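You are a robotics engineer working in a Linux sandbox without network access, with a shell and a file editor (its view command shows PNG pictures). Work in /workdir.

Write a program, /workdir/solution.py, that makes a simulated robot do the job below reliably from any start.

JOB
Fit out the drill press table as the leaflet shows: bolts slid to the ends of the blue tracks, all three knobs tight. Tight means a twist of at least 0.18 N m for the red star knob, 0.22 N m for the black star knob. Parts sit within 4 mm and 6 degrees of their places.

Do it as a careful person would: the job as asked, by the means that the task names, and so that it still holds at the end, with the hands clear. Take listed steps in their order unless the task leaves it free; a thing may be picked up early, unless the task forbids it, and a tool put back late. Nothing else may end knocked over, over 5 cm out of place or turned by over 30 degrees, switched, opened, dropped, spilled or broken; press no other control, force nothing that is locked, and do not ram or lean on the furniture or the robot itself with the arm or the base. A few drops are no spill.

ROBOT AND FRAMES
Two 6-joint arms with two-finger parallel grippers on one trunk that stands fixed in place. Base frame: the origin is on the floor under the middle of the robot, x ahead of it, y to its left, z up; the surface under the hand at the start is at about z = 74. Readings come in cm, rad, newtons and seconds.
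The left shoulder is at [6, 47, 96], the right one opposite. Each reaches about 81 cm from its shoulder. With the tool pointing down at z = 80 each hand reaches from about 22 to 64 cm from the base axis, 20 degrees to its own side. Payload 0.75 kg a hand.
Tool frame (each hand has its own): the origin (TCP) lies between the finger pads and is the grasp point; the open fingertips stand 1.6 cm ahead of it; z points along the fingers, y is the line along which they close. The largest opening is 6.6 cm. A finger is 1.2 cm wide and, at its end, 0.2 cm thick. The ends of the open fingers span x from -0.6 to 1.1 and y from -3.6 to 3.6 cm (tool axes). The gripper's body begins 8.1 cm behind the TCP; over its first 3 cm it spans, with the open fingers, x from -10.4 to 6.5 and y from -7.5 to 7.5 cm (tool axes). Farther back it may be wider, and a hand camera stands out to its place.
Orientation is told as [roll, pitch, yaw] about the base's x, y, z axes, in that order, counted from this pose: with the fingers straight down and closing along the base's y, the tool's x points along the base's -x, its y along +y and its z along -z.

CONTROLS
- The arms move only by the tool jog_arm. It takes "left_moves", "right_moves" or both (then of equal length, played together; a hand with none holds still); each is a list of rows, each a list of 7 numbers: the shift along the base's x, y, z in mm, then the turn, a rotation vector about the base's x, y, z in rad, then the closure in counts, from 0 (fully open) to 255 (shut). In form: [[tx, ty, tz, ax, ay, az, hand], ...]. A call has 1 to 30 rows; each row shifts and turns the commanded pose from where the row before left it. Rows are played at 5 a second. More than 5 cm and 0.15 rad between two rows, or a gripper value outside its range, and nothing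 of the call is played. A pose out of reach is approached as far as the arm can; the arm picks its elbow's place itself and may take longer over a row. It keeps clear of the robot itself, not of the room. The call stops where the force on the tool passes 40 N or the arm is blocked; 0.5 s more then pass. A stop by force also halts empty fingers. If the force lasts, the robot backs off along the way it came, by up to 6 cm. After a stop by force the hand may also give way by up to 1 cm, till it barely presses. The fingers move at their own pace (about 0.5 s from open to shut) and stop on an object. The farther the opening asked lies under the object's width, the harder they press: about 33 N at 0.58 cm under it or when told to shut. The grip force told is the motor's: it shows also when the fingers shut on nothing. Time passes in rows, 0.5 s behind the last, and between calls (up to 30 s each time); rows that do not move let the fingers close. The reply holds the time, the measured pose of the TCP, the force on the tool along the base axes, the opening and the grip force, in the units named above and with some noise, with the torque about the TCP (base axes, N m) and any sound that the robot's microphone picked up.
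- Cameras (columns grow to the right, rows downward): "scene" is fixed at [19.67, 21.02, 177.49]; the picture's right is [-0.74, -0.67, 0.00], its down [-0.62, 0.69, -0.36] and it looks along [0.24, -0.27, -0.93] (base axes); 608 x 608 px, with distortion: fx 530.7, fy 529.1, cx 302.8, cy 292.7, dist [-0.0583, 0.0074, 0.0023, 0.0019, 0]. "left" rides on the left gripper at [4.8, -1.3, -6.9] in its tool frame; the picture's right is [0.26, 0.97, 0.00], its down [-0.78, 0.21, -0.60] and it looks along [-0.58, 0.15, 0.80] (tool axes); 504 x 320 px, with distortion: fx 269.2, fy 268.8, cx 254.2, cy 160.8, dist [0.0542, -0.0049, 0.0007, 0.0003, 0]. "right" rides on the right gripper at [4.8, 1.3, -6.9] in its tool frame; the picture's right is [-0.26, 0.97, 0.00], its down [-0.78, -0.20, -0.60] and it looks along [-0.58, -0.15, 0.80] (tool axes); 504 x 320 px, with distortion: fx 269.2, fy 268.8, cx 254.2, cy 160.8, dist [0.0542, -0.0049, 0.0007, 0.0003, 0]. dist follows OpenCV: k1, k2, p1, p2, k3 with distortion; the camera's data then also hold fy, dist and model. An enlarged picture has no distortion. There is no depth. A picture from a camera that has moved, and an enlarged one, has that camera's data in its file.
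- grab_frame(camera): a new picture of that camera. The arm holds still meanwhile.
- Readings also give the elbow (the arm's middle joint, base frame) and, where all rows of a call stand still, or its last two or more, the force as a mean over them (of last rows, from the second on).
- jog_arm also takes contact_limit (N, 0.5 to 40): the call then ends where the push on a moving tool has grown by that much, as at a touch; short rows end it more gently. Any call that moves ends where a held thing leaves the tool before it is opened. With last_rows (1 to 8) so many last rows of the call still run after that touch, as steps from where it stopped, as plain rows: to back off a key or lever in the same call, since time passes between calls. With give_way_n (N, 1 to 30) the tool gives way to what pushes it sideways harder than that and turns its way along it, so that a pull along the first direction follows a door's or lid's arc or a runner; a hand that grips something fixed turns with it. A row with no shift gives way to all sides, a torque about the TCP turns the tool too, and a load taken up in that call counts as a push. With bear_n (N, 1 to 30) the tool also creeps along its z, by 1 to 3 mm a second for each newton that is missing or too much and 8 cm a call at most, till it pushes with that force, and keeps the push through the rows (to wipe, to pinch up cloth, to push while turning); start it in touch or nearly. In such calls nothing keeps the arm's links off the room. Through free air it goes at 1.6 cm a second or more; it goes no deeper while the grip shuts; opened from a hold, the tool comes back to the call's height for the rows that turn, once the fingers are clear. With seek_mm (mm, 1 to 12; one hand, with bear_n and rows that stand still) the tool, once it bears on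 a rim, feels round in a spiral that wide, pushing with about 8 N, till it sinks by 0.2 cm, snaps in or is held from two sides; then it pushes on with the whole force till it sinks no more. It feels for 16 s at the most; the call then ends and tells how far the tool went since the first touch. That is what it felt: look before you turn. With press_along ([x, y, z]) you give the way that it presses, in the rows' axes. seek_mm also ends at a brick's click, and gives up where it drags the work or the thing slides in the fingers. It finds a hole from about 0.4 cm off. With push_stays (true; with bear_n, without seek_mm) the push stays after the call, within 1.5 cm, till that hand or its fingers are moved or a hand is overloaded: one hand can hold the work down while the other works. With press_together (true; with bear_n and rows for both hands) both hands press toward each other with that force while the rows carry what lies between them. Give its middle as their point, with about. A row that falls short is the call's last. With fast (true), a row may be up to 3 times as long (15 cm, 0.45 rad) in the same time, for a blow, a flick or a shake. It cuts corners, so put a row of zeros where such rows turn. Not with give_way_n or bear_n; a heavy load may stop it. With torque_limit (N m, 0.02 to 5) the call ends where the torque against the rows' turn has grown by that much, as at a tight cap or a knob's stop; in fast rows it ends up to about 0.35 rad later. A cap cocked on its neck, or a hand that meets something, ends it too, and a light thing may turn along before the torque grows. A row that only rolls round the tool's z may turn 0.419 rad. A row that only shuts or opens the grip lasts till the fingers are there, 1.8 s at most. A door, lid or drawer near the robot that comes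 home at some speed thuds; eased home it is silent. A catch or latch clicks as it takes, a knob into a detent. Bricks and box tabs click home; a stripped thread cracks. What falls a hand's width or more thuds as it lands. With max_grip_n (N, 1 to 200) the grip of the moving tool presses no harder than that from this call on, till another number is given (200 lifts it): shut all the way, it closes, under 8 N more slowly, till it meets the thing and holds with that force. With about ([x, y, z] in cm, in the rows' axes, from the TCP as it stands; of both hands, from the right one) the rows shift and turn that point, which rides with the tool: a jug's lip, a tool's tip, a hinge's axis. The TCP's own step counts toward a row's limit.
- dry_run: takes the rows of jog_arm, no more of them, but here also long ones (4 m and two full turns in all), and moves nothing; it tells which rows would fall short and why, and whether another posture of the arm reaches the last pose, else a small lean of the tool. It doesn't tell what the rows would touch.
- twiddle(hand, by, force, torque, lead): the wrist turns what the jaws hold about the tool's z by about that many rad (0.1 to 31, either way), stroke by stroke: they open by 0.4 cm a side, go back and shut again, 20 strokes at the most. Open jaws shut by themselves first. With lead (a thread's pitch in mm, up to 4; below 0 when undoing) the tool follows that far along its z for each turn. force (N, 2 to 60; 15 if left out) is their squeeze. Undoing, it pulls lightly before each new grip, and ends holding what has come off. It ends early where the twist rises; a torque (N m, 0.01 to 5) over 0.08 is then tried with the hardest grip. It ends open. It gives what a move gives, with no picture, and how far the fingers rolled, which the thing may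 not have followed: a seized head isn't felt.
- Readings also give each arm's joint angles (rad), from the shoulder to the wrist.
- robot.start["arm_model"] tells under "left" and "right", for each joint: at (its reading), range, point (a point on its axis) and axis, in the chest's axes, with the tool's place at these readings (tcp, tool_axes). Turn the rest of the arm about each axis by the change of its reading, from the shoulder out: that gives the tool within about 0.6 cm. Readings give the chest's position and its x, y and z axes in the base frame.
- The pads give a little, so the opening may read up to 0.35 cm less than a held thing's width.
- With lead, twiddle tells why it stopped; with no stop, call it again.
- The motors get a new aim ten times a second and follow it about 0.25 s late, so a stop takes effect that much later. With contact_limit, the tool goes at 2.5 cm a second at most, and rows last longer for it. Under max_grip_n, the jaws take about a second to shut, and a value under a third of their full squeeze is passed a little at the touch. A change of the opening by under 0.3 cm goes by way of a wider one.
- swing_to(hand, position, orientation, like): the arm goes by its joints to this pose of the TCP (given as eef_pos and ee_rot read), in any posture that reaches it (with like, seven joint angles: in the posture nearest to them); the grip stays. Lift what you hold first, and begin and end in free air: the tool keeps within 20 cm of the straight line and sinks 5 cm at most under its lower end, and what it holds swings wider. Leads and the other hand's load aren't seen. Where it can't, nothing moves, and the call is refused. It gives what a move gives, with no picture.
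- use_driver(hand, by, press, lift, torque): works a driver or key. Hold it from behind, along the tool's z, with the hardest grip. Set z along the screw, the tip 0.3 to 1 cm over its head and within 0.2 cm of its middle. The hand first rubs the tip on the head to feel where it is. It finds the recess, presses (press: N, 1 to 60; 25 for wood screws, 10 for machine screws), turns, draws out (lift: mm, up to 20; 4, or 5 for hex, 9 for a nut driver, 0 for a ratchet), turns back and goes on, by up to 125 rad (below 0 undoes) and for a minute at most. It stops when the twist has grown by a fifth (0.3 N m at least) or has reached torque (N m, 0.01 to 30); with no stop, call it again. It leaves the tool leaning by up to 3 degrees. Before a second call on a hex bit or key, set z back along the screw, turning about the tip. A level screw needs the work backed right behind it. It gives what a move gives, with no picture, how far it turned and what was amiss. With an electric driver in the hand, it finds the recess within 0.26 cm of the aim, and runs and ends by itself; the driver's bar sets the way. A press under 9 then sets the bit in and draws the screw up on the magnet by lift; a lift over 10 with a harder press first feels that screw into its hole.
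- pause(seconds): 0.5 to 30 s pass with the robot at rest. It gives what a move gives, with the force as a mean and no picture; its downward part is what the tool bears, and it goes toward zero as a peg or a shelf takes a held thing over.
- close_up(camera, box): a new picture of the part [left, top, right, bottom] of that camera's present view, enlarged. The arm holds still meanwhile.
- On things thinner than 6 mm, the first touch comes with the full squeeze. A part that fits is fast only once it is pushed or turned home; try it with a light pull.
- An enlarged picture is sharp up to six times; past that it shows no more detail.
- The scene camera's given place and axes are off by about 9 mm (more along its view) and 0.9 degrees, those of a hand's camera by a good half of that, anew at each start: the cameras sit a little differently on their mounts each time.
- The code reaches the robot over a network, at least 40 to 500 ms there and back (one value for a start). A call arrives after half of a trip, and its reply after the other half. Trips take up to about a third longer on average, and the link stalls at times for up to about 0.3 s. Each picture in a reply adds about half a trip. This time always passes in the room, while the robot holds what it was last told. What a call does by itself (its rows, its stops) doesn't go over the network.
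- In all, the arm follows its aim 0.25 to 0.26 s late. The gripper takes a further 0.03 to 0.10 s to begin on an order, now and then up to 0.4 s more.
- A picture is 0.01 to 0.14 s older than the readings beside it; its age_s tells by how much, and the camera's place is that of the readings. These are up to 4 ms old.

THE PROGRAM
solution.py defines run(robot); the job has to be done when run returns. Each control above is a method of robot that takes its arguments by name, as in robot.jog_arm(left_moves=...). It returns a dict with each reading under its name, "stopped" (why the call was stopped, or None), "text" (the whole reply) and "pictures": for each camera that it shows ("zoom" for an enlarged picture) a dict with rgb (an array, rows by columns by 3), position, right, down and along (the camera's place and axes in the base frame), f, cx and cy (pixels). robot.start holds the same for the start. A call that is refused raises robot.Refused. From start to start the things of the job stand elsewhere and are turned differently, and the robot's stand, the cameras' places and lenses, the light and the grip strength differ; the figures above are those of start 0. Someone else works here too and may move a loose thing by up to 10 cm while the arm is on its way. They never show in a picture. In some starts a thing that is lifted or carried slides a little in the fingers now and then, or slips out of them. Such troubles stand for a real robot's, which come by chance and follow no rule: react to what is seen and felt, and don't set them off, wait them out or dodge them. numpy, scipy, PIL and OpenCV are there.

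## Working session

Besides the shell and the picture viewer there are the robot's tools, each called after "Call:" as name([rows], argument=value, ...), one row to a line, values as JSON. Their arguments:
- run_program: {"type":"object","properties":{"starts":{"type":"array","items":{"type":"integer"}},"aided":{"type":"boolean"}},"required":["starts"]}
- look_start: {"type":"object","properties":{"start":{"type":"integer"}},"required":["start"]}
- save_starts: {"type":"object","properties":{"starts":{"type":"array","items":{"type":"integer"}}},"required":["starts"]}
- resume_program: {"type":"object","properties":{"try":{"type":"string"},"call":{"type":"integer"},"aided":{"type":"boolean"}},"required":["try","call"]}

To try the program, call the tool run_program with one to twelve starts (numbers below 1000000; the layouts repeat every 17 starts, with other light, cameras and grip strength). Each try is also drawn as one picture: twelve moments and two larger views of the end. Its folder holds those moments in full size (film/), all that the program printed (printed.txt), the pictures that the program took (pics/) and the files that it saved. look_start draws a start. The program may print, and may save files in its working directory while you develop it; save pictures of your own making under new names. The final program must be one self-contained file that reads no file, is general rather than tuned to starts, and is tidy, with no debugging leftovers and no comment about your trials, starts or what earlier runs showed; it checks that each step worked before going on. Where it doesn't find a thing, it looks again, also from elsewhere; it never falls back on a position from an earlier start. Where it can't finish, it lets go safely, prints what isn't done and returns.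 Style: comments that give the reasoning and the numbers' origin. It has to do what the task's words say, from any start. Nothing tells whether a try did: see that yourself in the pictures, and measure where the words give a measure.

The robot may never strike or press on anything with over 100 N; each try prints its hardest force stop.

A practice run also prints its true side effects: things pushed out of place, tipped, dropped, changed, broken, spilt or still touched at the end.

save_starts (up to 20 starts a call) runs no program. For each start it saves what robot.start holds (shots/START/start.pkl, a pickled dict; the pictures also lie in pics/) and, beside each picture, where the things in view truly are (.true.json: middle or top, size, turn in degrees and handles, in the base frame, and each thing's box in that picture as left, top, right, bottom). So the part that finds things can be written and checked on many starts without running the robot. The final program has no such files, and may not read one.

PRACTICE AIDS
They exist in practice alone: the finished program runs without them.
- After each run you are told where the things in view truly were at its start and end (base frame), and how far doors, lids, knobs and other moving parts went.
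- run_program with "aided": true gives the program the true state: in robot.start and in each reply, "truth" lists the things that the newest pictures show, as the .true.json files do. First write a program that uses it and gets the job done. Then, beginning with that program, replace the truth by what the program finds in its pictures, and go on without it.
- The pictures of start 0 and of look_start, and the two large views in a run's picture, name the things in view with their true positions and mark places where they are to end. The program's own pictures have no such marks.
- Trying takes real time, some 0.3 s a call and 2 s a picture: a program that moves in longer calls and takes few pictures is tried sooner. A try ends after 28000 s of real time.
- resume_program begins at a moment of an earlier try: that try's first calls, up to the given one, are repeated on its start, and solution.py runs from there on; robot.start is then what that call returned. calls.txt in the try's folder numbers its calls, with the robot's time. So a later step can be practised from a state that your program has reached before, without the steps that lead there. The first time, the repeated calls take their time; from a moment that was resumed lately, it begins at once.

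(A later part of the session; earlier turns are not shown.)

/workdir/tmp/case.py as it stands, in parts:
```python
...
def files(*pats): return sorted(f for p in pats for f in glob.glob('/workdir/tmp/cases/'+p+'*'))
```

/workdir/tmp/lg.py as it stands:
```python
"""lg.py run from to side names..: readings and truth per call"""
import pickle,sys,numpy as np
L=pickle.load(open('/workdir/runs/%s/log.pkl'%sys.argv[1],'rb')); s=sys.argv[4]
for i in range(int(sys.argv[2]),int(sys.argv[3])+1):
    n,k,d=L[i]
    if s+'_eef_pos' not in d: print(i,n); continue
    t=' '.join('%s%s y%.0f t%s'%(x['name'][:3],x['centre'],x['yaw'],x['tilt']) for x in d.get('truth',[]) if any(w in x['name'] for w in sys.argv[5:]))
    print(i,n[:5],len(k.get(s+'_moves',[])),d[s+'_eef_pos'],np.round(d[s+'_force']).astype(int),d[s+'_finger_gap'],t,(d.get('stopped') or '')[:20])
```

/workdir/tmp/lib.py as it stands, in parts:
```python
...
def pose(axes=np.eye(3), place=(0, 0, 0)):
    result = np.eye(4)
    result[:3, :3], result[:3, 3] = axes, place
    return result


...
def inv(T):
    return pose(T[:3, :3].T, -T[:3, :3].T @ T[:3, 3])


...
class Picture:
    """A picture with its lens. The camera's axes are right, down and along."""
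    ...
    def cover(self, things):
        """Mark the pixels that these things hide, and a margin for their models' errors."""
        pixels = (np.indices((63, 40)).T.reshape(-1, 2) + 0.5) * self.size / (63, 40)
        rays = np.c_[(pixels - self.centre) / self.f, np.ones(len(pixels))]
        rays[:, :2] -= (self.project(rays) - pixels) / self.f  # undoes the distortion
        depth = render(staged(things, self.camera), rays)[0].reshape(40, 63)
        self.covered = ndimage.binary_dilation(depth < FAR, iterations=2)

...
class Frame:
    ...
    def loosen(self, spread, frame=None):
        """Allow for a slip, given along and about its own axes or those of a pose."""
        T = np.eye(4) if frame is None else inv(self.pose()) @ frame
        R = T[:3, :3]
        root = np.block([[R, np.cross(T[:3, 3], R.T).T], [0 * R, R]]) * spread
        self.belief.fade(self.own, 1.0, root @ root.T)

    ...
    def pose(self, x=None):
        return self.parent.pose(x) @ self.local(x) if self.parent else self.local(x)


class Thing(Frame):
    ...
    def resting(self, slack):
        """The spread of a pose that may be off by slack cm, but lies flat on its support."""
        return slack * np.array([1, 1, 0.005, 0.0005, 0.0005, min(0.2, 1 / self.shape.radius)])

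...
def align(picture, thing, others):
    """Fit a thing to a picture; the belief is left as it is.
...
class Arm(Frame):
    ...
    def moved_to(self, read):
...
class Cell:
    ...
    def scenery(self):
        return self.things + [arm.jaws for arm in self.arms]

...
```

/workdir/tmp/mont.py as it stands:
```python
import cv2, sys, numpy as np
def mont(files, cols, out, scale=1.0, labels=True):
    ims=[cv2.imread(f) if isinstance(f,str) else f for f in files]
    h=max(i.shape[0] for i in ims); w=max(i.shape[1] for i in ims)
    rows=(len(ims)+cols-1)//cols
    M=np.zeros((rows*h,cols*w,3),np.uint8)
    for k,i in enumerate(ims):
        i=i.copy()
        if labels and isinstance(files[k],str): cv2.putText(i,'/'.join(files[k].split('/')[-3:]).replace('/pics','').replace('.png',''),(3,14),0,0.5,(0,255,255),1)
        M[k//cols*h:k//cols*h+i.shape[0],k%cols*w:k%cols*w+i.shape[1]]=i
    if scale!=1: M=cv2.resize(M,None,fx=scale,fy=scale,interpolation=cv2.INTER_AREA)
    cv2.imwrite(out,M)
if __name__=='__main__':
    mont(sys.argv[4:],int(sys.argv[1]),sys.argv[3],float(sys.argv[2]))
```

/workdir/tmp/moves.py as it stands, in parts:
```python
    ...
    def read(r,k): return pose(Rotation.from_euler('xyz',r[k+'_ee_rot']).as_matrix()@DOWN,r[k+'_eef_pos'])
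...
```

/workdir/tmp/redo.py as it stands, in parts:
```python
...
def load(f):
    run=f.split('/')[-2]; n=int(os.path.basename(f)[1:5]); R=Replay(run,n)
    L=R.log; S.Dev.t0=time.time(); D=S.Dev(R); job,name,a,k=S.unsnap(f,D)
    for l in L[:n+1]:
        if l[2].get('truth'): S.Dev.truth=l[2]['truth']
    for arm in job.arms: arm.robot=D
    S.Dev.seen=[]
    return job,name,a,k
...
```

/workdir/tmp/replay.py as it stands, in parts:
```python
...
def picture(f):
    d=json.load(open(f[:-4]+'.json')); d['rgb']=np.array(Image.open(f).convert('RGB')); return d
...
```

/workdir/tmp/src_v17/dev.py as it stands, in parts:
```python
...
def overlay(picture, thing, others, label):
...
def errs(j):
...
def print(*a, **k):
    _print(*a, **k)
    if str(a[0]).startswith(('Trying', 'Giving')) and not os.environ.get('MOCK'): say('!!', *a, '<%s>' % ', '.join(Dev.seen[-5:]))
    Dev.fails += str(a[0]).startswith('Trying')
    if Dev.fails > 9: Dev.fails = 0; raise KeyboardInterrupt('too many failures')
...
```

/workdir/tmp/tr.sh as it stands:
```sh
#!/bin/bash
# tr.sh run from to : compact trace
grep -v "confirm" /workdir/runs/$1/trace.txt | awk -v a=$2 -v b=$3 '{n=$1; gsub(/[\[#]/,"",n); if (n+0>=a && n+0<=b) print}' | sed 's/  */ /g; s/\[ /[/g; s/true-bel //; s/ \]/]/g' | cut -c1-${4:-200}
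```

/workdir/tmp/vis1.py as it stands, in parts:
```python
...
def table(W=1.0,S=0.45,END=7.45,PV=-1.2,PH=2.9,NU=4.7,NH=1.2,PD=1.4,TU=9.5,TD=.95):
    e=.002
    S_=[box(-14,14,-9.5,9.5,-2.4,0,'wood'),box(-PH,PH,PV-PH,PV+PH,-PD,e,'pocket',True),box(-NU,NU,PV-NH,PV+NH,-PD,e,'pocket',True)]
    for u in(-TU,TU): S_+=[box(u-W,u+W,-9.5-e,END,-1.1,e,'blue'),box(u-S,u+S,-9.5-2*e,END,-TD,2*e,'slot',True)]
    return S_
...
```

View /workdir/tmp/v.png

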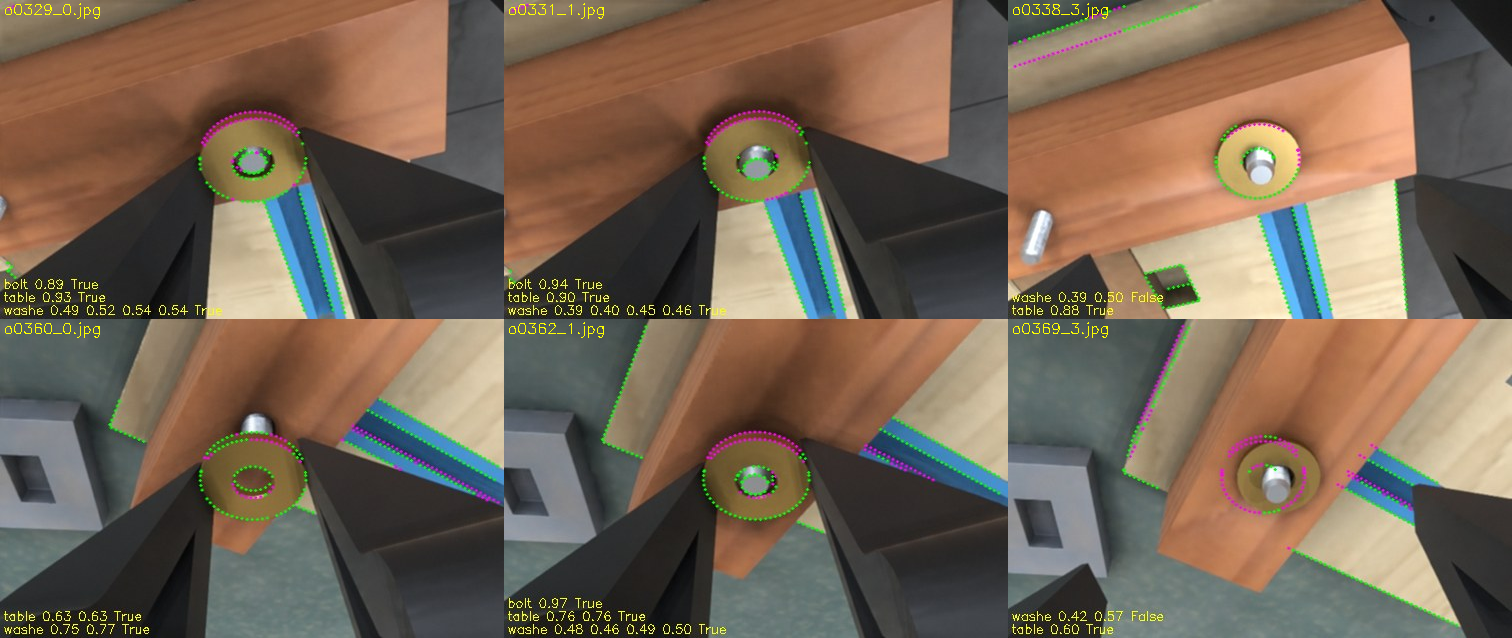

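```bash
cd /workdir; tmp/tr.sh 017_start40 0 620 190 | grep -v "tighten" | cut -c1-190 | awk 'NR<4 || NR>22'
```

```text
[9 t23] calibrate True [0.48 0.42 -0.13] <finge 1.00, finge 1.00>
[14 t30] calibrate True [-0.56 -0.08 0.62] <finge 1.00, finge 1.00>
[114 t248] survey tab 0.1/0 har 0.2/0 fen 0.1/0 ins 0.1/0 sto 0.1/-0 bla 0.2/-0 bla 0.2/0 red 0.4/0 leaf True off [1 6 -9 5 7 -17] [-11 9 -20 30 26 -19] <inser -1.00, stop -1.00, black -1.00
[211 t489] watch miss [0.1 -0.11 1.03] [-0. -0. -0.] hand [0.05 0. -0.1] F [-12. 8. 4.] [0.02 0.04 -0.] y-2 tilt 1 <bolt 0.93, table 0.72 0.70>
[214 t496] watch miss [-0.09 1.66 -0.01] [-2. -3. -0.] hand [0.04 -0. -0.15] F [-13. 12. 8.] [0.08 0.04 -0.06] y-2 tilt 4 <bolt 0.69 0.78 0.90, table 0.68 0.67>
[222 t512] inspect False [-0.06 -15.26 0.] bolt bel [-9.54 -9.01 4.28] y-180 t0.5 | [-0. 0.01 0.02] y-1 tilt 0 <table 0.76 0.94, table 0.60, bolt 0.93>
[232 t533] grasp left bolt True gap 0.63 lean 0 miss [0.05 -0.01 0.02] <table 0.98, bolt 0.81, table 0.84, bolt 0.99, bolt 0.97>
[240 t548] inspect True [-0.05 -0. 0.01] bolt bel [-9.55 6.23 4.29] y-180 t0.1 | [0.06 0.02 0.01] y-0 tilt 0 <table 1.00, table 0.78, bolt 0.80>
[252 t583] grasp right bolt True gap 0.63 lean 18 miss [-0.05 -0.05 0.01] <hardw 0.88, bolt 0.71 0.74, hardw 0.92, bolt 0.76 0.74, bolt 0.86>
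[256 t591] watch miss [0.2 -0.1 3.68] [-0. -0. 0.] hand [0.1 -0.01 -0.06] F [-1. -4. 4.] [0.03 0.02 0.02] y-1 tilt 0 <bolt 0.81, table 0.96>
[259 t598] watch miss [-0.02 0.06 0.62] [-0. 0. -0.] hand [0.09 -0.01 -0.06] F [2. 2. 4.] [0.06 0.03 0.08] y-1 tilt 0 <bolt 0.96, table 0.88>
[261 t602] watch miss [0.03 -0.01 -0.06] [0. 0. -0.] hand [0.08 -0.01 -0.05] F [-1. -3. 5.] [0.07 -0.03 0.06] y0 tilt 0 <bolt 0.95, table 0.88>
[268 t611] inspect False [-2.94 -7.51 0.82] bolt bel [6.56 -1.27 5.1] y90 t0.0 | [0.02 0. 0.] y-0 tilt 0 <table 0.93, table 0.86, bolt 0.92>
[268 t611] set_aside bolt bel [6.56 -1.27 5.1] y90 t0.0 | [0.02 0. 0.] y-0 tilt 0 <>
[281 t647] grasp left bolt True gap 0.64 lean 0 miss [-0.02 -0.08 0.02] <table 0.87, bolt 0.98, table 0.79, bolt 0.92, bolt 0.93>
[285 t655] watch miss [-0.2 -0.7 4.24] [1. 1. 0.] hand [-0.08 0.01 -0.05] F [0. -2. 7.] [0.13 0.01 -0.02] y-10 tilt 1 <bolt 0.83, table 0.78 0.78>
[288 t663] watch miss [0.13 -0.13 1.26] [-0. 0. -0.] hand [-0.06 0.01 -0.08] F [-8. 10. 4.] [0.05 -0.01 -0.03] y-10 tilt 1 <bolt 0.85, table 0.78 0.78>
[291 t671] watch miss [-0.19 1.82 -0.13] [-1. -2. -0.] hand [-0.11 0.01 -0.13] F [-6. 14. 8.] [0.12 -0.04 0.06] y-10 tilt 3 <bolt 0.82, table 0.81>
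[299 t683] inspect False [-0.06 -15.16 -0.06] bolt bel [9.44 -8.91 4.22] y175 t0.2 | [-0.05 -0.05 0.08] y-1 tilt 0 <table 0.85, table 0.70, bolt 0.91>
[310 t708] grasp left bolt True gap 0.64 lean 0 miss [-0.01 0.03 0.14] <table 0.88, bolt 0.87, table 0.73 0.75, bolt 0.93, bolt 0.93>
[318 t723] inspect True [-0.01 0.03 -0.03] bolt bel [9.49 6.23 4.25] y173 t0.7 | [0.09 -0.08 0.05] y2 tilt 0 <table 0.88, table 0.75, bolt 0.80>
[328 t746] grasp left insert True gap 5.48 lean 0 miss [-0.04 0.02 0.04] <inser 0.98, inser 0.99, inser 1.00>
[332 t755] watch miss [0.09 -0.14 5.27] [-0. -0. -0.] hand [0.04 -0. -0.04] F [-4. 5. 3.] [0.06 -0.02 0.13] y0 tilt 1 <inser 0.97, table 0.77 0.79>
[335 t764] watch miss [0.03 0.01 1.88] [-0. 0. 0.] hand [0.05 -0. -0.04] F [-1. -0. 4.] [0.04 -0.05 0.12] y1 tilt 1 <inser 0.94, table 0.71 0.78>
[337 t770] watch miss [-0. -0.01 0.92] [0. -0. -0.] hand [0.05 -0. -0.04] F [2. -3. 8.] [0.09 -0.02 0.08] y0 tilt 1 <inser 0.98, table 0.80>
[344 t779] inspect True [0.05 0. -0.01] insert bel [0.05 -1.22 1.69] y-180 t1.3 | [0.02 -0.02 0.01] y-0 tilt 0 <table 0.72 0.72, table 0.79, inser 0.61 0.94>
[354 t805] grasp left fence True gap 3.98 lean 0 miss [-0.08 -0.01 0.02] <fence 0.62 0.62, fence 0.82, fence 0.93>
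[358 t813] watch miss [-0.05 -0.23 8.2] [-1. 0. 0.] hand [0.07 -0. -0.01] F [-14. 22. -4.] [0.14 -0.05 0.1] y1 tilt 1 <fence 0.93, table 0.80>
[361 t820] watch miss [0.08 -0.08 5.19] [0. 0. -0.] hand [0.08 -0. -0.01] F [2. -5. 4.] [0.04 -0.08 0.01] y0 tilt 0 <fence 0.96, table 0.76 0.81>
[363 t826] watch miss [0.07 -0.03 3.89] [0. -1. 0.] hand [0.08 -0. -0.] F [2. -5. 3.] [-0.02 0.01 0.01] y1 tilt 1 <fence 0.99, table 0.76 0.79>
[365 t831] watch miss [-0.09 0.02 -0.04] [0. 0. 0.] hand [0.07 -0. -0.] F [0. 1. 7.] [0. -0.03 0.04] y1 tilt 0 <fence 1.00, table 0.86>
[372 t842] inspect True [-0.11 -0.07 0.04] fence bel [-0.14 6.24 5.24] y0 t1.6 | [0.08 -0.03 -0.04] y1 tilt 0 <table 0.90, table 0.87, fence 0.76 0.96>
[386 t881] grasp right washer True gap 2.16 lean 25 miss [0.05 -0. 0.04] <hardw 0.88, washe 0.77 0.73, hardw 0.83, washe 0.80, washe 0.81>
[390 t888] watch miss [0.12 -0.03 4.89] [0. 0. 0.] hand [-0.06 -0.01 -0.01] F [-15. -20. -0.] [0.12 -0. 0.06] y7 tilt 1 <washe 0.84, table 0.98, bolt 0.89>
[393 t895] watch miss [0.14 0.19 1.71] [1. -0. -0.] hand [-0.06 -0.01 -0.02] F [2. 3. 5.] [0.19 0.06 0.13] y7 tilt 0 <washe 0.71 0.73 0.73, table 0.61 0.61, bolt 1.00>
[395 t903] watch miss [0.14 0. 0.57] [-0. -1. 0.] hand [-0.06 -0.01 -0.02] F [3. 3. 4.] [0.14 0.09 0.07] y6 tilt 1 <washe 0.60 0.61 0.64 0.61, table 0.60 0.59, bolt 0.93>
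[402 t918] inspect True [0.04 -0.06 -0.01] washer bel [-9.57 6.28 6.15] y105 t0.2 | [0.03 -0.07 -0.05] y7 tilt 0 <table 0.93, table 0.77, washe 0.53 0.65>
[411 t938] grasp right washer True gap 2.15 lean 0 miss [-0.01 -0.01 0.18] <hardw 0.96, washe 1.00, hardw 0.93, washe 0.81, washe 0.72>
[415 t946] watch miss [-0.02 0.1 4.73] [0. -0. 0.] hand [0.01 -0.01 -0.18] F [-6. -20. -1.] [0.06 0.03 0.07] y6 tilt 1 <washe 0.77 0.77, table 0.87, bolt -1.00>
[418 t954] watch miss [-0. -0.09 1.55] [-0. 0. -0.] hand [0.07 -0.01 -0.09] F [2. 2. 5.] [0.07 0.01 0.06] y7 tilt 1 <washe 0.60 0.65 0.63 0.65, table 0.82, bolt -1.00>
[420 t962] watch miss [0.01 0.05 0.54] [-0. -0. -0.] hand [0.07 -0.01 -0.09] F [2. 1. 10.] [0.1 0.03 0.1] y7 tilt 2 <washe 0.58 0.61 0.60 0.62, table 0.85, bolt 0.94>
[427 t975] inspect True [0.03 -0.02 0.01] washer bel [9.45 6.25 6.07] y127 t0.6 | [0.13 -0.09 0.03] y-7 tilt 0 <table 0.86, table 0.85, washe 0.58 0.67>
[437 t1000] grasp right black knob True gap 3.56 lean 10 miss [0.11 -0.05 0.05] <black 0.93, black 0.88, black 0.67>
[441 t1010] watch miss [-0. 0.06 3.76] [0. -0. 0.] hand [-0.08 -0. -0.06] F [-0. 0. 3.] [0.17 0.11 0.14] y1 tilt 4 <black 0.58 0.66 0.68 0.69, table 0.93>
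[444 t1021] watch miss [0.04 -0.2 0.74] [0. -0. 0.] hand [-0.06 -0. -0.09] F [1. 2. 5.] [0.14 0.1 0.15] y0 tilt 3 <black 0.63 0.68 0.69 0.68, table 0.91>
[446 t1029] watch miss [0.05 -0.07 -0.15] [-1. -1. -0.] hand [-0.04 0. -0.12] F [7. 16. 9.] [0.13 0.1 0.15] y1 tilt 0 <black 0.58 0.61 0.65 0.63, table 0.96>
[453 t1043] inspect False [-16.17 7.4 -3.8] black knob bel [6.63 -1.17 3.5] y-60 t0.0 | [0.06 -0.07 -0.] y1 tilt 0 <table 0.86, table 0.94, black 0.80>
[453 t1043] set_aside black knob bel [6.63 -1.17 3.5] y-60 t0.0 | [0.06 -0.07 -0.] y1 tilt 0 <>
[467 t1080] grasp left black knob True gap 3.57 lean 0 miss [0.04 0. 0.1] <table 0.89, black 0.81, table 0.90, black 0.83, black 0.74>
[471 t1088] watch miss [-0.12 0.01 4.81] [-0. 0. 0.] hand [-0.02 0.02 -0.1] F [-21. 23. -3.] [0.17 -0.02 0.12] y-0 tilt 2 <black 0.80, table 0.98, bolt -1.00>
[474 t1096] watch miss [-0.06 -0.19 1.52] [-0. -0. -0.] hand [-0.02 0.02 -0.11] F [23. -25. -2.] [0.15 -0.02 0.11] y-0 tilt 1 <black 0.80, table 1.00, bolt -1.00>
[476 t1100] watch miss [-0.04 -0.02 0.39] [-0. -1. -0.] hand [-0.01 0.02 -0.13] F [19. -21. 10.] [0.13 -0.05 0.23] y-0 tilt 2 <black 0.71 0.74 0.77, table 0.95, bolt -1.00>
[484 t1132] regrip [-0.09 0.1 0.35] off [-0.15 0. 0.05] [0.11 0.04 0.17] y0 tilt 1 <table 0.92, black 0.82>
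[492 t1163] regrip [-0.07 0.19 0.25] off [-0.16 0. -0.01] [0.02 0.06 0.17] y1 tilt 0 <table 0.93, black 0.81>
[499 t1187] regrip [-0.1 0.26 0.16] off [-0.23 0. -0.01] [-0.01 0.13 0.16] y1 tilt 1 <table 0.93, black 0.80>
[506 t1215] regrip [-0.23 0.32 0.05] off [0. 0. -0.24] [0.05 0.06 0.17] y1 tilt 2 <table 0.91, black 0.76 0.80>
[514 t1242] regrip [-0.11 0.57 -0.04] off [-0.25 0. -0.14] [0.02 0.13 0.16] y0 tilt 1 <table 0.91, black 0.74 0.80>
[521 t1272] regrip [-0.06 2.61 -0.14] off [-0.17 0. -0.13] [0.09 0.09 0.17] y2 tilt 1 <table 0.71 0.72, black 0.10 0.76>
[526 t1292] !! Trying again: the black knob is not where it was. <table 0.65 0.66, black -1.00 0.08>
[526 t1292] recover doubted ['black knob']
[537 t1320] recognise black knob False <black -1.00 0.08, table 0.87, black 0.03 0.11, table 0.74 0.77, black 0.04 0.06>
[550 t1363] recognise black knob False <table 0.84, black 0.03 0.10, table 0.75 0.75, black 0.06 0.06>
[558 t1384] recognise black knob False <table 0.84, black 0.03 0.17, table 0.75 0.78, black 0.04 0.09>
```

```bash
cd /workdir; tmp/tr.sh 017_start40 476 530 150 | head -50;  python3 tmp/lg.py 017_start40 475 527 left "press table" cherry | cut -c1-200; grep -h "route" runs/017_start40/trace.txt
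```

```text
[476 t1100] watch miss [-0.04 -0.02 0.39] [-0. -1. -0.] hand [-0.01 0.02 -0.13] F [19. -21. 10.] [0.13 -0.05 0.23] y-0 tilt 2 <black 0.71 0.74 0.77, t
[484 t1132] regrip [-0.09 0.1 0.35] off [-0.15 0. 0.05] [0.11 0.04 0.17] y0 tilt 1 <table 0.92, black 0.82>
[492 t1163] regrip [-0.07 0.19 0.25] off [-0.16 0. -0.01] [0.02 0.06 0.17] y1 tilt 0 <table 0.93, black 0.81>
[499 t1187] regrip [-0.1 0.26 0.16] off [-0.23 0. -0.01] [-0.01 0.13 0.16] y1 tilt 1 <table 0.93, black 0.80>
[506 t1215] regrip [-0.23 0.32 0.05] off [0. 0. -0.24] [0.05 0.06 0.17] y1 tilt 2 <table 0.91, black 0.76 0.80>
[514 t1242] regrip [-0.11 0.57 -0.04] off [-0.25 0. -0.14] [0.02 0.13 0.16] y0 tilt 1 <table 0.91, black 0.74 0.80>
[521 t1272] regrip [-0.06 2.61 -0.14] off [-0.17 0. -0.13] [0.09 0.09 0.17] y2 tilt 1 <table 0.71 0.72, black 0.10 0.76>
[526 t1292] !! Trying again: the black knob is not where it was. <table 0.65 0.66, black -1.00 0.08>
[526 t1292] recover doubted ['black knob']
475 jog_a 10 [44.56, 4.28, 82.94] [ 19 -21  10] 3.57 dri[34.3, 8.7, 75.2] y-170 t0 che[35.4, 2.6, 79.2] y-169 t0 
476 close_up
477 jog_a 28 [44.84, 4.47, 82.87] [ 16 -17   8] 3.57 dri[34.3, 8.7, 75.2] y-170 t0 che[35.4, 2.6, 79.2] y-169 t0 
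478 jog_a 4 [44.84, 4.47, 82.87] [ 6 -5  2] 6.57 dri[34.3, 8.7, 75.2] y-170 t0 che[35.4, 2.6, 79.2] y-169 t0 
479 jog_a 16 [44.59, 4.5, 82.38] [-4  2  2] 6.57 dri[34.3, 8.7, 75.2] y-170 t0 che[35.4, 2.6, 79.2] y-169 t0 
480 grab_frame
481 jog_a 13 [44.7, 4.26, 82.82] [-1  0  4] 6.57 dri[34.3, 8.7, 75.2] y-170 t0 che[35.4, 2.6, 79.2] y-169 t0 
482 jog_a 13 [44.58, 4.22, 82.62] [-23  24   0] 6.57 dri[34.3, 8.7, 75.2] y-170 t0 che[35.4, 2.6, 79.2] y-169 t0 
483 jog_a 13 [44.67, 4.13, 83.09] [-5  2  4] 6.57 dri[34.3, 8.7, 75.2] y-170 t0 che[35.4, 2.6, 79.2] y-169 t0 
484 jog_a 4 [44.67, 4.14, 83.06] [ 3 -4  6] 3.56 dri[34.3, 8.7, 75.2] y-170 t0 che[35.4, 2.6, 79.2] y-169 t0 
485 jog_a 30 [44.86, 4.39, 82.9] [-11  13   1] 3.56 dri[34.3, 8.7, 75.2] y-170 t0 che[35.4, 2.6, 79.2] y-169 t0 
486 jog_a 11 [44.88, 4.31, 82.85] [ 18 -20   9] 3.56 dri[34.3, 8.7, 75.2] y-170 t0 che[35.4, 2.6, 79.2] y-169 t0 
487 jog_a 4 [44.89, 4.3, 82.85] [ 6 -5  1] 6.59 dri[34.3, 8.7, 75.2] y-170 t0 che[35.4, 2.6, 79.2] y-169 t0 
488 jog_a 16 [44.78, 4.36, 82.82] [-22  25   0] 6.59 dri[34.3, 8.7, 75.2] y-170 t0 che[35.4, 2.6, 79.2] y-169 t0 
489 grab_frame
490 jog_a 12 [44.71, 4.1, 83.25] [ 5 -4  6] 6.59 dri[34.3, 8.7, 75.2] y-170 t0 che[35.4, 2.6, 79.2] y-169 t0 
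491 jog_a 11 [44.73, 4.22, 82.99] [ 5 -7  5] 6.59 dri[34.3, 8.7, 75.2] y-170 t0 che[35.4, 2.6, 79.2] y-169 t0 
492 jog_a 4 [44.71, 4.23, 82.92] [ 0 -1  5] 3.55 dri[34.3, 8.7, 75.2] y-170 t0 che[35.4, 2.6, 79.2] y-169 t0 
493 jog_a 30 [44.88, 4.46, 82.8] [-20  21   0] 3.55 dri[34.3, 8.7, 75.2] y-170 t0 che[35.4, 2.6, 79.2] y-169 t0 
494 jog_a 11 [44.86, 4.37, 82.78] [-21  24   0] 3.55 dri[34.3, 8.7, 75.2] y-170 t0 che[35.4, 2.6, 79.2] y-169 t0 
495 jog_a 4 [44.86, 4.36, 82.76] [ 5 -7  2] 6.58 dri[34.3, 8.7, 75.2] y-170 t0 che[35.4, 2.6, 79.2] y-169 t0 
496 jog_a 16 [44.79, 4.42, 82.67] [-5  5  3] 6.58 dri[34.3, 8.7, 75.2] y-170 t0 che[35.4, 2.6, 79.2] y-169 t0 
497 grab_frame
498 jog_a 11 [44.68, 4.28, 82.85] [ 6 -9  5] 6.58 dri[34.3, 8.7, 75.2] y-170 t0 che[35.4, 2.6, 79.2] y-169 t0 
499 jog_a 4 [44.71, 4.24, 82.8] [-2  4  4] 3.56 dri[34.3, 8.7, 75.2] y-170 t0 che[35.4, 2.6, 79.2] y-169 t0 
500 jog_a 30 [44.89, 4.48, 82.69] [ 18 -18   8] 3.56 dri[34.3, 8.7, 75.2] y-170 t0 che[35.4, 2.6, 79.2] y-169 t0 
501 jog_a 11 [44.76, 4.48, 82.67] [ 5 -5  3] 3.56 dri[34.3, 8.7, 75.2] y-170 t0 che[35.4, 2.6, 79.2] y-169 t0 
502 jog_a 4 [44.76, 4.49, 82.66] [ 6 -7  2] 6.58 dri[34.3, 8.7, 75.2] y-170 t0 che[35.4, 2.6, 79.2] y-169 t0 
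503 jog_a 16 [44.62, 4.57, 82.48] [-20  22  -1] 6.58 dri[34.3, 8.7, 75.2] y-170 t0 che[35.4, 2.6, 79.2] y-169 t0 
504 grab_frame
505 jog_a 11 [44.56, 4.39, 82.76] [ 7 -9  3] 6.58 dri[34.3, 8.7, 75.2] y-170 t0 che[35.4, 2.6, 79.2] y-169 t0 
506 jog_a 4 [44.51, 4.48, 82.49] [-8  8  1] 3.59 dri[34.3, 8.7, 75.2] y-170 t0 che[35.3, 2.6, 79.2] y-169 t0 
507 jog_a 30 [44.92, 4.73, 82.37] [-14  17  -1] 3.59 dri[34.3, 8.7, 75.2] y-170 t0 che[35.5, 2.8, 79.2] y-168 t0 
508 jog_a 10 [44.72, 4.64, 82.34] [-8  9  2] 3.59 dri[34.3, 8.7, 75.2] y-170 t0 che[35.5, 2.8, 79.2] y-168 t0 
509 jog_a 4 [44.73, 4.62, 82.32] [ 8 -8  2] 6.57 dri[34.3, 8.7, 75.2] y-170 t0 che[35.5, 2.8, 79.2] y-168 t0 
510 jog_a 16 [44.67, 4.69, 82.16] [-21  23  -1] 6.57 dri[34.3, 8.7, 75.2] y-170 t0 che[35.5, 2.8, 79.2] y-168 t0 
511 grab_frame
512 jog_a 11 [44.86, 4.53, 82.84] [ 0 -1  5] 6.57 dri[34.3, 8.7, 75.2] y-170 t0 che[35.5, 2.8, 79.2] y-168 t0 
513 jog_a 10 [44.64, 4.51, 82.77] [ 5 -7  6] 6.57 dri[34.3, 8.7, 75.2] y-170 t0 che[35.5, 2.8, 79.2] y-168 t0 
514 jog_a 4 [44.64, 4.52, 82.49] [-3  4  4] 3.58 dri[34.3, 8.7, 75.2] y-170 t0 che[35.4, 2.8, 79.2] y-168 t0 
515 jog_a 30 [44.88, 4.77, 82.39] [ 4 -2  7] 3.58 dri[34.3, 8.7, 75.2] y-170 t0 che[35.4, 2.8, 79.2] y-168 t0 
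516 jog_a 11 [44.87, 4.62, 82.33] [-4  4  4] 3.58 dri[34.3, 8.7, 75.2] y-170 t0 che[35.4, 2.8, 79.2] y-168 t0 
517 jog_a 4 [44.89, 4.61, 82.32] [ 8 -8  1] 6.55 dri[34.3, 8.7, 75.2] y-170 t0 che[35.4, 2.8, 79.2] y-168 t0 
518 jog_a 16 [44.48, 4.87, 81.69] [-16  15   0] 6.55 dri[34.3, 8.7, 75.2] y-170 t0 che[35.2, 3.8, 79.2] y-162 t0 
519 grab_frame
520 jog_a 10 [44.28, 6.53, 82.42] [ 6 -7  3] 6.55 dri[34.3, 8.7, 75.2] y-170 t0 che[35.2, 3.8, 79.2] y-162 t0 
521 jog_a 4 [44.3, 6.53, 82.38] [ 0 -1  6] 3.57 dri[34.3, 8.7, 75.2] y-170 t0 che[35.2, 3.8, 79.2] y-162 t0 
522 jog_a 30 [44.47, 6.84, 82.12] [-10  11   2] 3.55 dri[34.3, 8.7, 75.2] y-170 t0 che[35.3, 3.8, 79.2] y-162 t0 
523 jog_a 11 [44.4, 6.77, 82.13] [-9  9  2] 3.55 dri[34.3, 8.7, 75.2] y-170 t0 che[35.2, 3.8, 79.2] y-162 t0 
524 jog_a 4 [44.42, 6.75, 82.12] [  9 -11   1] 6.61 dri[34.3, 8.7, 75.2] y-170 t0 che[35.2, 3.8, 79.2] y-162 t0 
525 jog_a 16 [44.13, 6.83, 81.73] [-10  11   2] 6.61 dri[34.3, 8.7, 75.2] y-170 t0 che[35.1, 4.2, 79.2] y-159 t0 
526 grab_frame
527 jog_a 4 [44.15, 6.81, 81.69] [-7  7  3] 6.6 dri[34.3, 8.7, 75.2] y-170 t0 che[35.1, 4.2, 79.2] y-159 t0 
[114 t248] route [-15.  -3.   0.] ['insert'] <>
[141 t314] route [-15.  -3.   0.] [] <>
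[162 t364] route [0. 0. 0.] [] <>
```

```bash
cd /workdir/runs/017_start41; ls pics | head -50 | tr '\n' ' '; python3 ../../tmp/mont.py 3 1 /workdir/tmp/v.png o0083* o0086* o0092* o0101* o0129* o0132*
```

```text
000_left.json 000_left.png 000_right.json 000_right.png 000_scene.json 000_scene.png 009_left.json 009_left.png 011_zoom.json 011_zoom.png 015_right.json 015_right.png 017_zoom.json 017_zoom.png 020_scene.json 020_scene.png 021_scene.json 021_scene.png 022_zoom.json 022_zoom.png 024_zoom.json 024_zoom.png 025_zoom.json 025_zoom.png 027_zoom.json 027_zoom.png 028_zoom.json 028_zoom.png 030_zoom.json 030_zoom.png 031_zoom.json 031_zoom.png 032_zoom.json 032_zoom.png 033_zoom.json 033_zoom.png 035_zoom.json 035_zoom.png 036_zoom.json 036_zoom.png 037_zoom.json 037_zoom.png 041_left.json 041_left.png 042_zoom.json 042_zoom.png 044_zoom.json 044_zoom.png 045_zoom.json 045_zoom.png 
```

View /workdir/tmp/v.png

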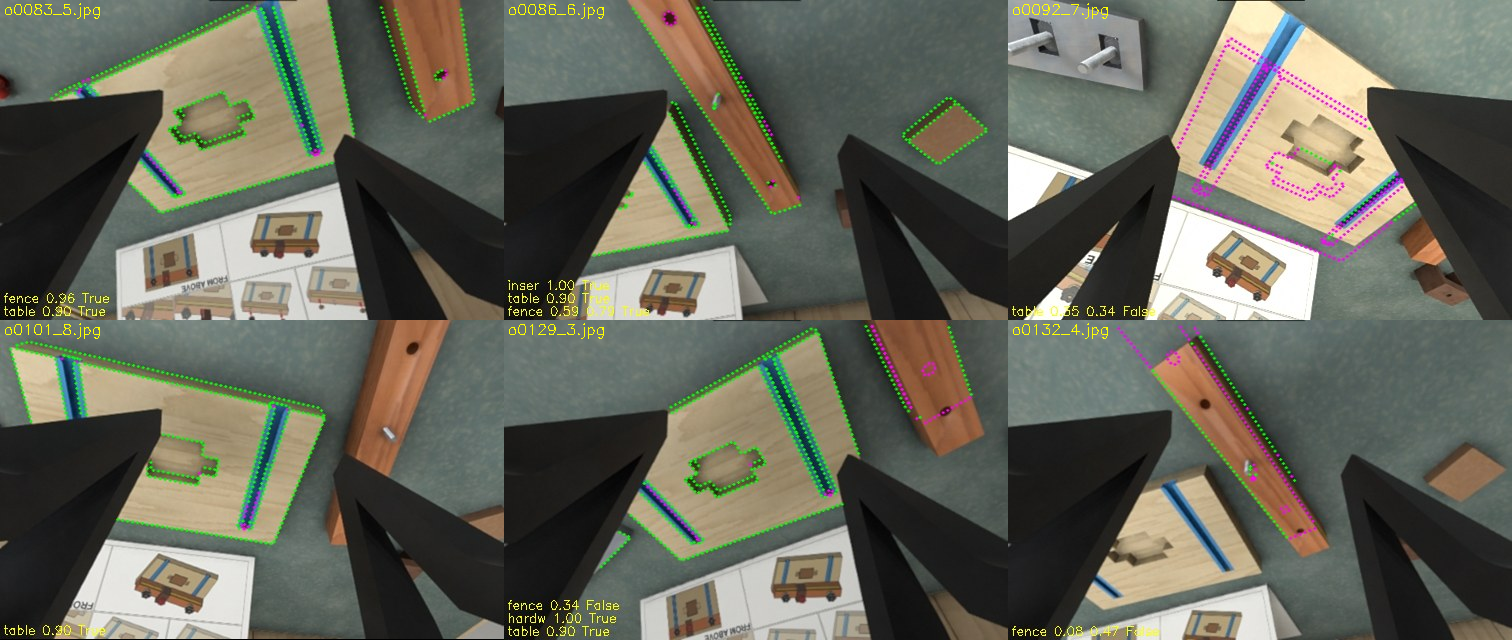

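```bash
cd /workdir; cat tmp/redo.py tmp/replay.py tmp/off.py; ls runs/017_start41/s*.pkl | head -8; ls tmp/*.py | tr '\n' ' '
```

```text
"""Re-run recorded steps with the present code: redo.py run glob [slip]"""
import sys,os,glob,re; os.environ['NOSNAP']='1'; sys.path[:0]=['/workdir','/workdir/tmp']
import solution as S, numpy as np, time
from replay import Replay, End
out='/workdir/tmp/w'; os.chdir(out)
def load(f):
    run=f.split('/')[-2]; n=int(os.path.basename(f)[1:5]); R=Replay(run,n)
    L=R.log; S.Dev.t0=time.time(); D=S.Dev(R); job,name,a,k=S.unsnap(f,D)
    for l in L[:n+1]:
        if l[2].get('truth'): S.Dev.truth=l[2]['truth']
    for arm in job.arms: arm.robot=D
    S.Dev.seen=[]
    return job,name,a,k
if __name__=='__main__':
    for f in glob.glob('o*.jpg'): os.remove(f)
    for pat in sys.argv[1:]:
        for f in sorted(glob.glob('/workdir/runs/'+pat)):
            job,name,a,k=load(f)
            if name=='watch' and os.environ.get('SLIP'): a=(a[0],a[1],float(os.environ['SLIP']),*a[3:])
            try: getattr(job,name)(*a,**k)
            except (S.Failed,End) as e: print(f[-30:],repr(e),S.Dev.seen)
"""A robot that serves a run's logged replies, from any call on."""
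import pickle,json,glob,os,sys,numpy as np
from PIL import Image
def picture(f):
    d=json.load(open(f[:-4]+'.json')); d['rgb']=np.array(Image.open(f).convert('RGB')); return d
class End(BaseException): pass
class Replay:
    class Refused(Exception): pass
    def __init__(s,run,at=0):
        s.dir=glob.glob('/workdir/runs/%s'%run)[0]; s.log=pickle.load(open(s.dir+'/log.pkl','rb')); s.i=at
        fs=sorted(glob.glob(s.dir+'/pics/*.png'),key=lambda f:int(os.path.basename(f).split('_')[0]))
        s.start=dict(s.log[0][2],text='',pictures={k:picture(s.dir+'/pics/000_%s.png'%k) for k in ('left','right','scene')})
        s.files=dict(zip([i for i,l in enumerate(s.log) if l[0] in ('grab_frame','close_up')],fs[3:]))
    def __getattr__(s,name):
        def call(**kw):
            if name in ('grab_frame','close_up'):
                nxt=[i for i in s.files if i>s.i]
                if not nxt: raise End()
                s.i=nxt[0]; return dict(s.log[s.i][2],text='',pictures={'zoom' if name=='close_up' else kw['camera']:picture(s.files[s.i])})
            if s.i+1>=len(s.log): raise End()
            if s.i+1 not in s.files: s.i+=1
            j=s.i
            while j in s.files: j-=1
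            return dict(s.log[j][2],text='')
        return call
if __name__=='__main__':
    run=sys.argv[1]; R=Replay(run); src=open(R.dir+'/solution.py').read().split('# ================================================================ development only')[0]
    os.chdir(R.dir); g={'__name__':'sol'}; exec(src+open('/workdir/src/dev.py').read().replace("pickle.dump(Dev.log, open('log.pkl', 'wb'))","pass"),g); g['guarded'](g['run'])(R)
from lib import *
import json,glob,pickle
from mont import mont
from scipy.optimize import least_squares
np.set_printoptions(precision=2, suppress=True, linewidth=200)
def load(f,cam=None):
    d=json.load(open(f.replace('.png','.json'))); d['rgb']=cv2.imread(f)[...,::-1]; return Picture(d,cam)
def show(ims,out='/workdir/tmp/a.png',cols=3,scale=1): mont([np.ascontiguousarray(np.clip(i[...,::-1],0,255).astype(np.uint8)) for i in ims],cols,out,scale)
def wire(pic,shape,T,im=None,col=(0,255,0)):
    im=np.clip(pic.rgb,0,255).astype(np.uint8).copy() if im is None else im
    e=Edges(pic,shape,T,[(shape,T,UP)])
    for q in e.pixels: cv2.circle(im,tuple(np.rint(q*16).astype(int).tolist()),12,col,-1,cv2.LINE_AA,4)
    return im
runs/017_start41/s0000_survey.pkl
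runs/017_start41/s0005_calibrate.pkl
runs/017_start41/s0010_calibrate.pkl
runs/017_start41/s0092_recover.pkl
runs/017_start41/s0094_recognise.pkl
runs/017_start41/s0094_relocate.pkl
runs/017_start41/s0101_survey.pkl
runs/017_start41/s0104_calibrate.pkl
tmp/an1.py tmp/an10.py tmp/an2.py tmp/an3.py tmp/an4.py tmp/an5.py tmp/an6.py tmp/an7.py tmp/an8.py tmp/an9.py tmp/bench.py tmp/case.py tmp/cases.py tmp/crop.py tmp/det.py tmp/diag.py tmp/e1.py tmp/e2.py tmp/e3.py tmp/e4.py tmp/ed.py tmp/fing.py tmp/fing2.py tmp/fing3.py tmp/fit.py tmp/held.py tmp/ik2.py tmp/ik3.py tmp/ik4.py tmp/ikfit.py tmp/ilc.py tmp/ilc2.py tmp/jdata.py tmp/jp2.py tmp/jp3.py tmp/jplot.py tmp/jseq.py tmp/kin.py tmp/knob.py tmp/knob2.py tmp/lag2.py tmp/lagfit.py tmp/lay.py tmp/leaf.py tmp/lg.py tmp/lib.py tmp/main.py tmp/mock.py tmp/mock0.py tmp/mockrun.py tmp/mont.py tmp/moves.py tmp/off.py tmp/parts.py tmp/parts2.py tmp/parts3.py tmp/path.py tmp/pl.py tmp/plan.py tmp/plat.py tmp/qchk.py tmp/rect.py tmp/redo.py tmp/replay.py tmp/seq.py tmp/stud.py tmp/t.py tmp/t1.py tmp/tele.py tmp/tw.py tmp/vis0.py tmp/vis1.py tmp/worst.py 
```

```bash
cd /workdir; cat > tmp/t2.py <<'EOF'
import sys; sys.path[:0]=['/workdir/tmp']
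from redo import *
from replay import picture
job,name,a,k=load('/workdir/runs/017_start41/s0092_recover.pkl')
b=job.belief; sd=np.sqrt(np.diag(b.P))
print('cam',b.x[job.camera.own]*[1,1,1,1e3,1e3,1e3],sd[job.camera.own]*[1,1,1,1e3,1e3,1e3])
for arm in job.arms: print(arm.side,b.x[arm.offsets]*1e3,sd[arm.offsets]*1e3)
print(S.errs(job)); print([(t.name,t.pose()[:3,3]) for t in job.things if not t.parent])
R=job.robot.r; arm=job.arms[1]
p=S.Picture(picture(R.files[92]),arm.camera); arm.moved_to(p.read@S.inv(arm.mount)); p.cover([arm.jaws])
print(p.rgb[60,300],p.rgb[250,330],p.rgb[130,20])
for sl in (0.04,0.8,2,4):
    P=b.P.copy(); job.table.loosen(job.table.resting(sl)); r=S.align(p,job.table,job.scenery()); x0=b.x; print(sl,r[0],job.table.pose(r[1])[:3,3],r[1][arm.offsets]*1e3); b.P=P
b.x,b.P=r[1:]; S.overlay(p,job.table,job.scenery(),'x'); print(p.tag)
EOF
python3 tmp/t2.py
```

```text
cam [ -0.85  -2.99  -2.42  -7.31  -4.37 -16.34] [0.27 0.41 0.11 1.71 2.24 8.29]
left [ 51.04  -0.9  -11.46 -14.3  -21.72 -22.32] [6.74 6.41 8.74 3.72 6.15 5.47]
right [ -0.44  -3.62  -5.08  69.93  48.41 -14.97] [14.86  9.45 10.97 12.29  9.63 48.62]
tab 3.0/1 har 3.6/1 fen 2.5/2 ins 2.5/2 sto 2.8/1 bla 3.4/2 bla 1.6/0 red 3.1/1 leaf True off [ 51  -1 -11 -14 -22 -22] [  0  -4  -5  70  48 -15]
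[('table', array([55.79,  1.93, 74.03])), ('hardware board', array([ 59.28, -26.63,  74.  ])), ('fence', array([48.11, 21.97, 74.  ])), ('insert', array([57.23, 43.53, 73.99])), ('stop block', array([65.49, 34.45, 73.99])), ('black knob', array([ 45.11, -33.5 ,  73.99])), ('black knob', array([ 29.16, -29.23,  74.  ])), ('red knob', array([ 43.18, -16.43,  73.99])), ('leaflet', array([72.47, -6.29, 74.01]))]
[254. 231. 184.] [112. 126. 116.] [127. 141. 129.]
0.04 0.3561182987365265 [55.17  1.3  74.03] [ -4.12   8.49 -17.58  72.16  47.74 -26.44]
0.8 0.3428298637587136 [54.67  1.08 74.03] [ -2.89   4.73 -12.89  69.85  47.21 -11.02]
2 0.87914765824877 [52.26  0.92 74.03] [ -6.62   5.84 -13.52  69.26  44.76  -1.08]
4 0.8828689395316178 [51.98  1.11 74.03] [ -2.39   5.5  -13.1   69.32  45.22  -3.69]
0092_1/workdir/tmp/t2.py:5: RuntimeWarning: invalid value encountered in sqrt
  b=job.belief; sd=np.sqrt(np.diag(b.P))
```

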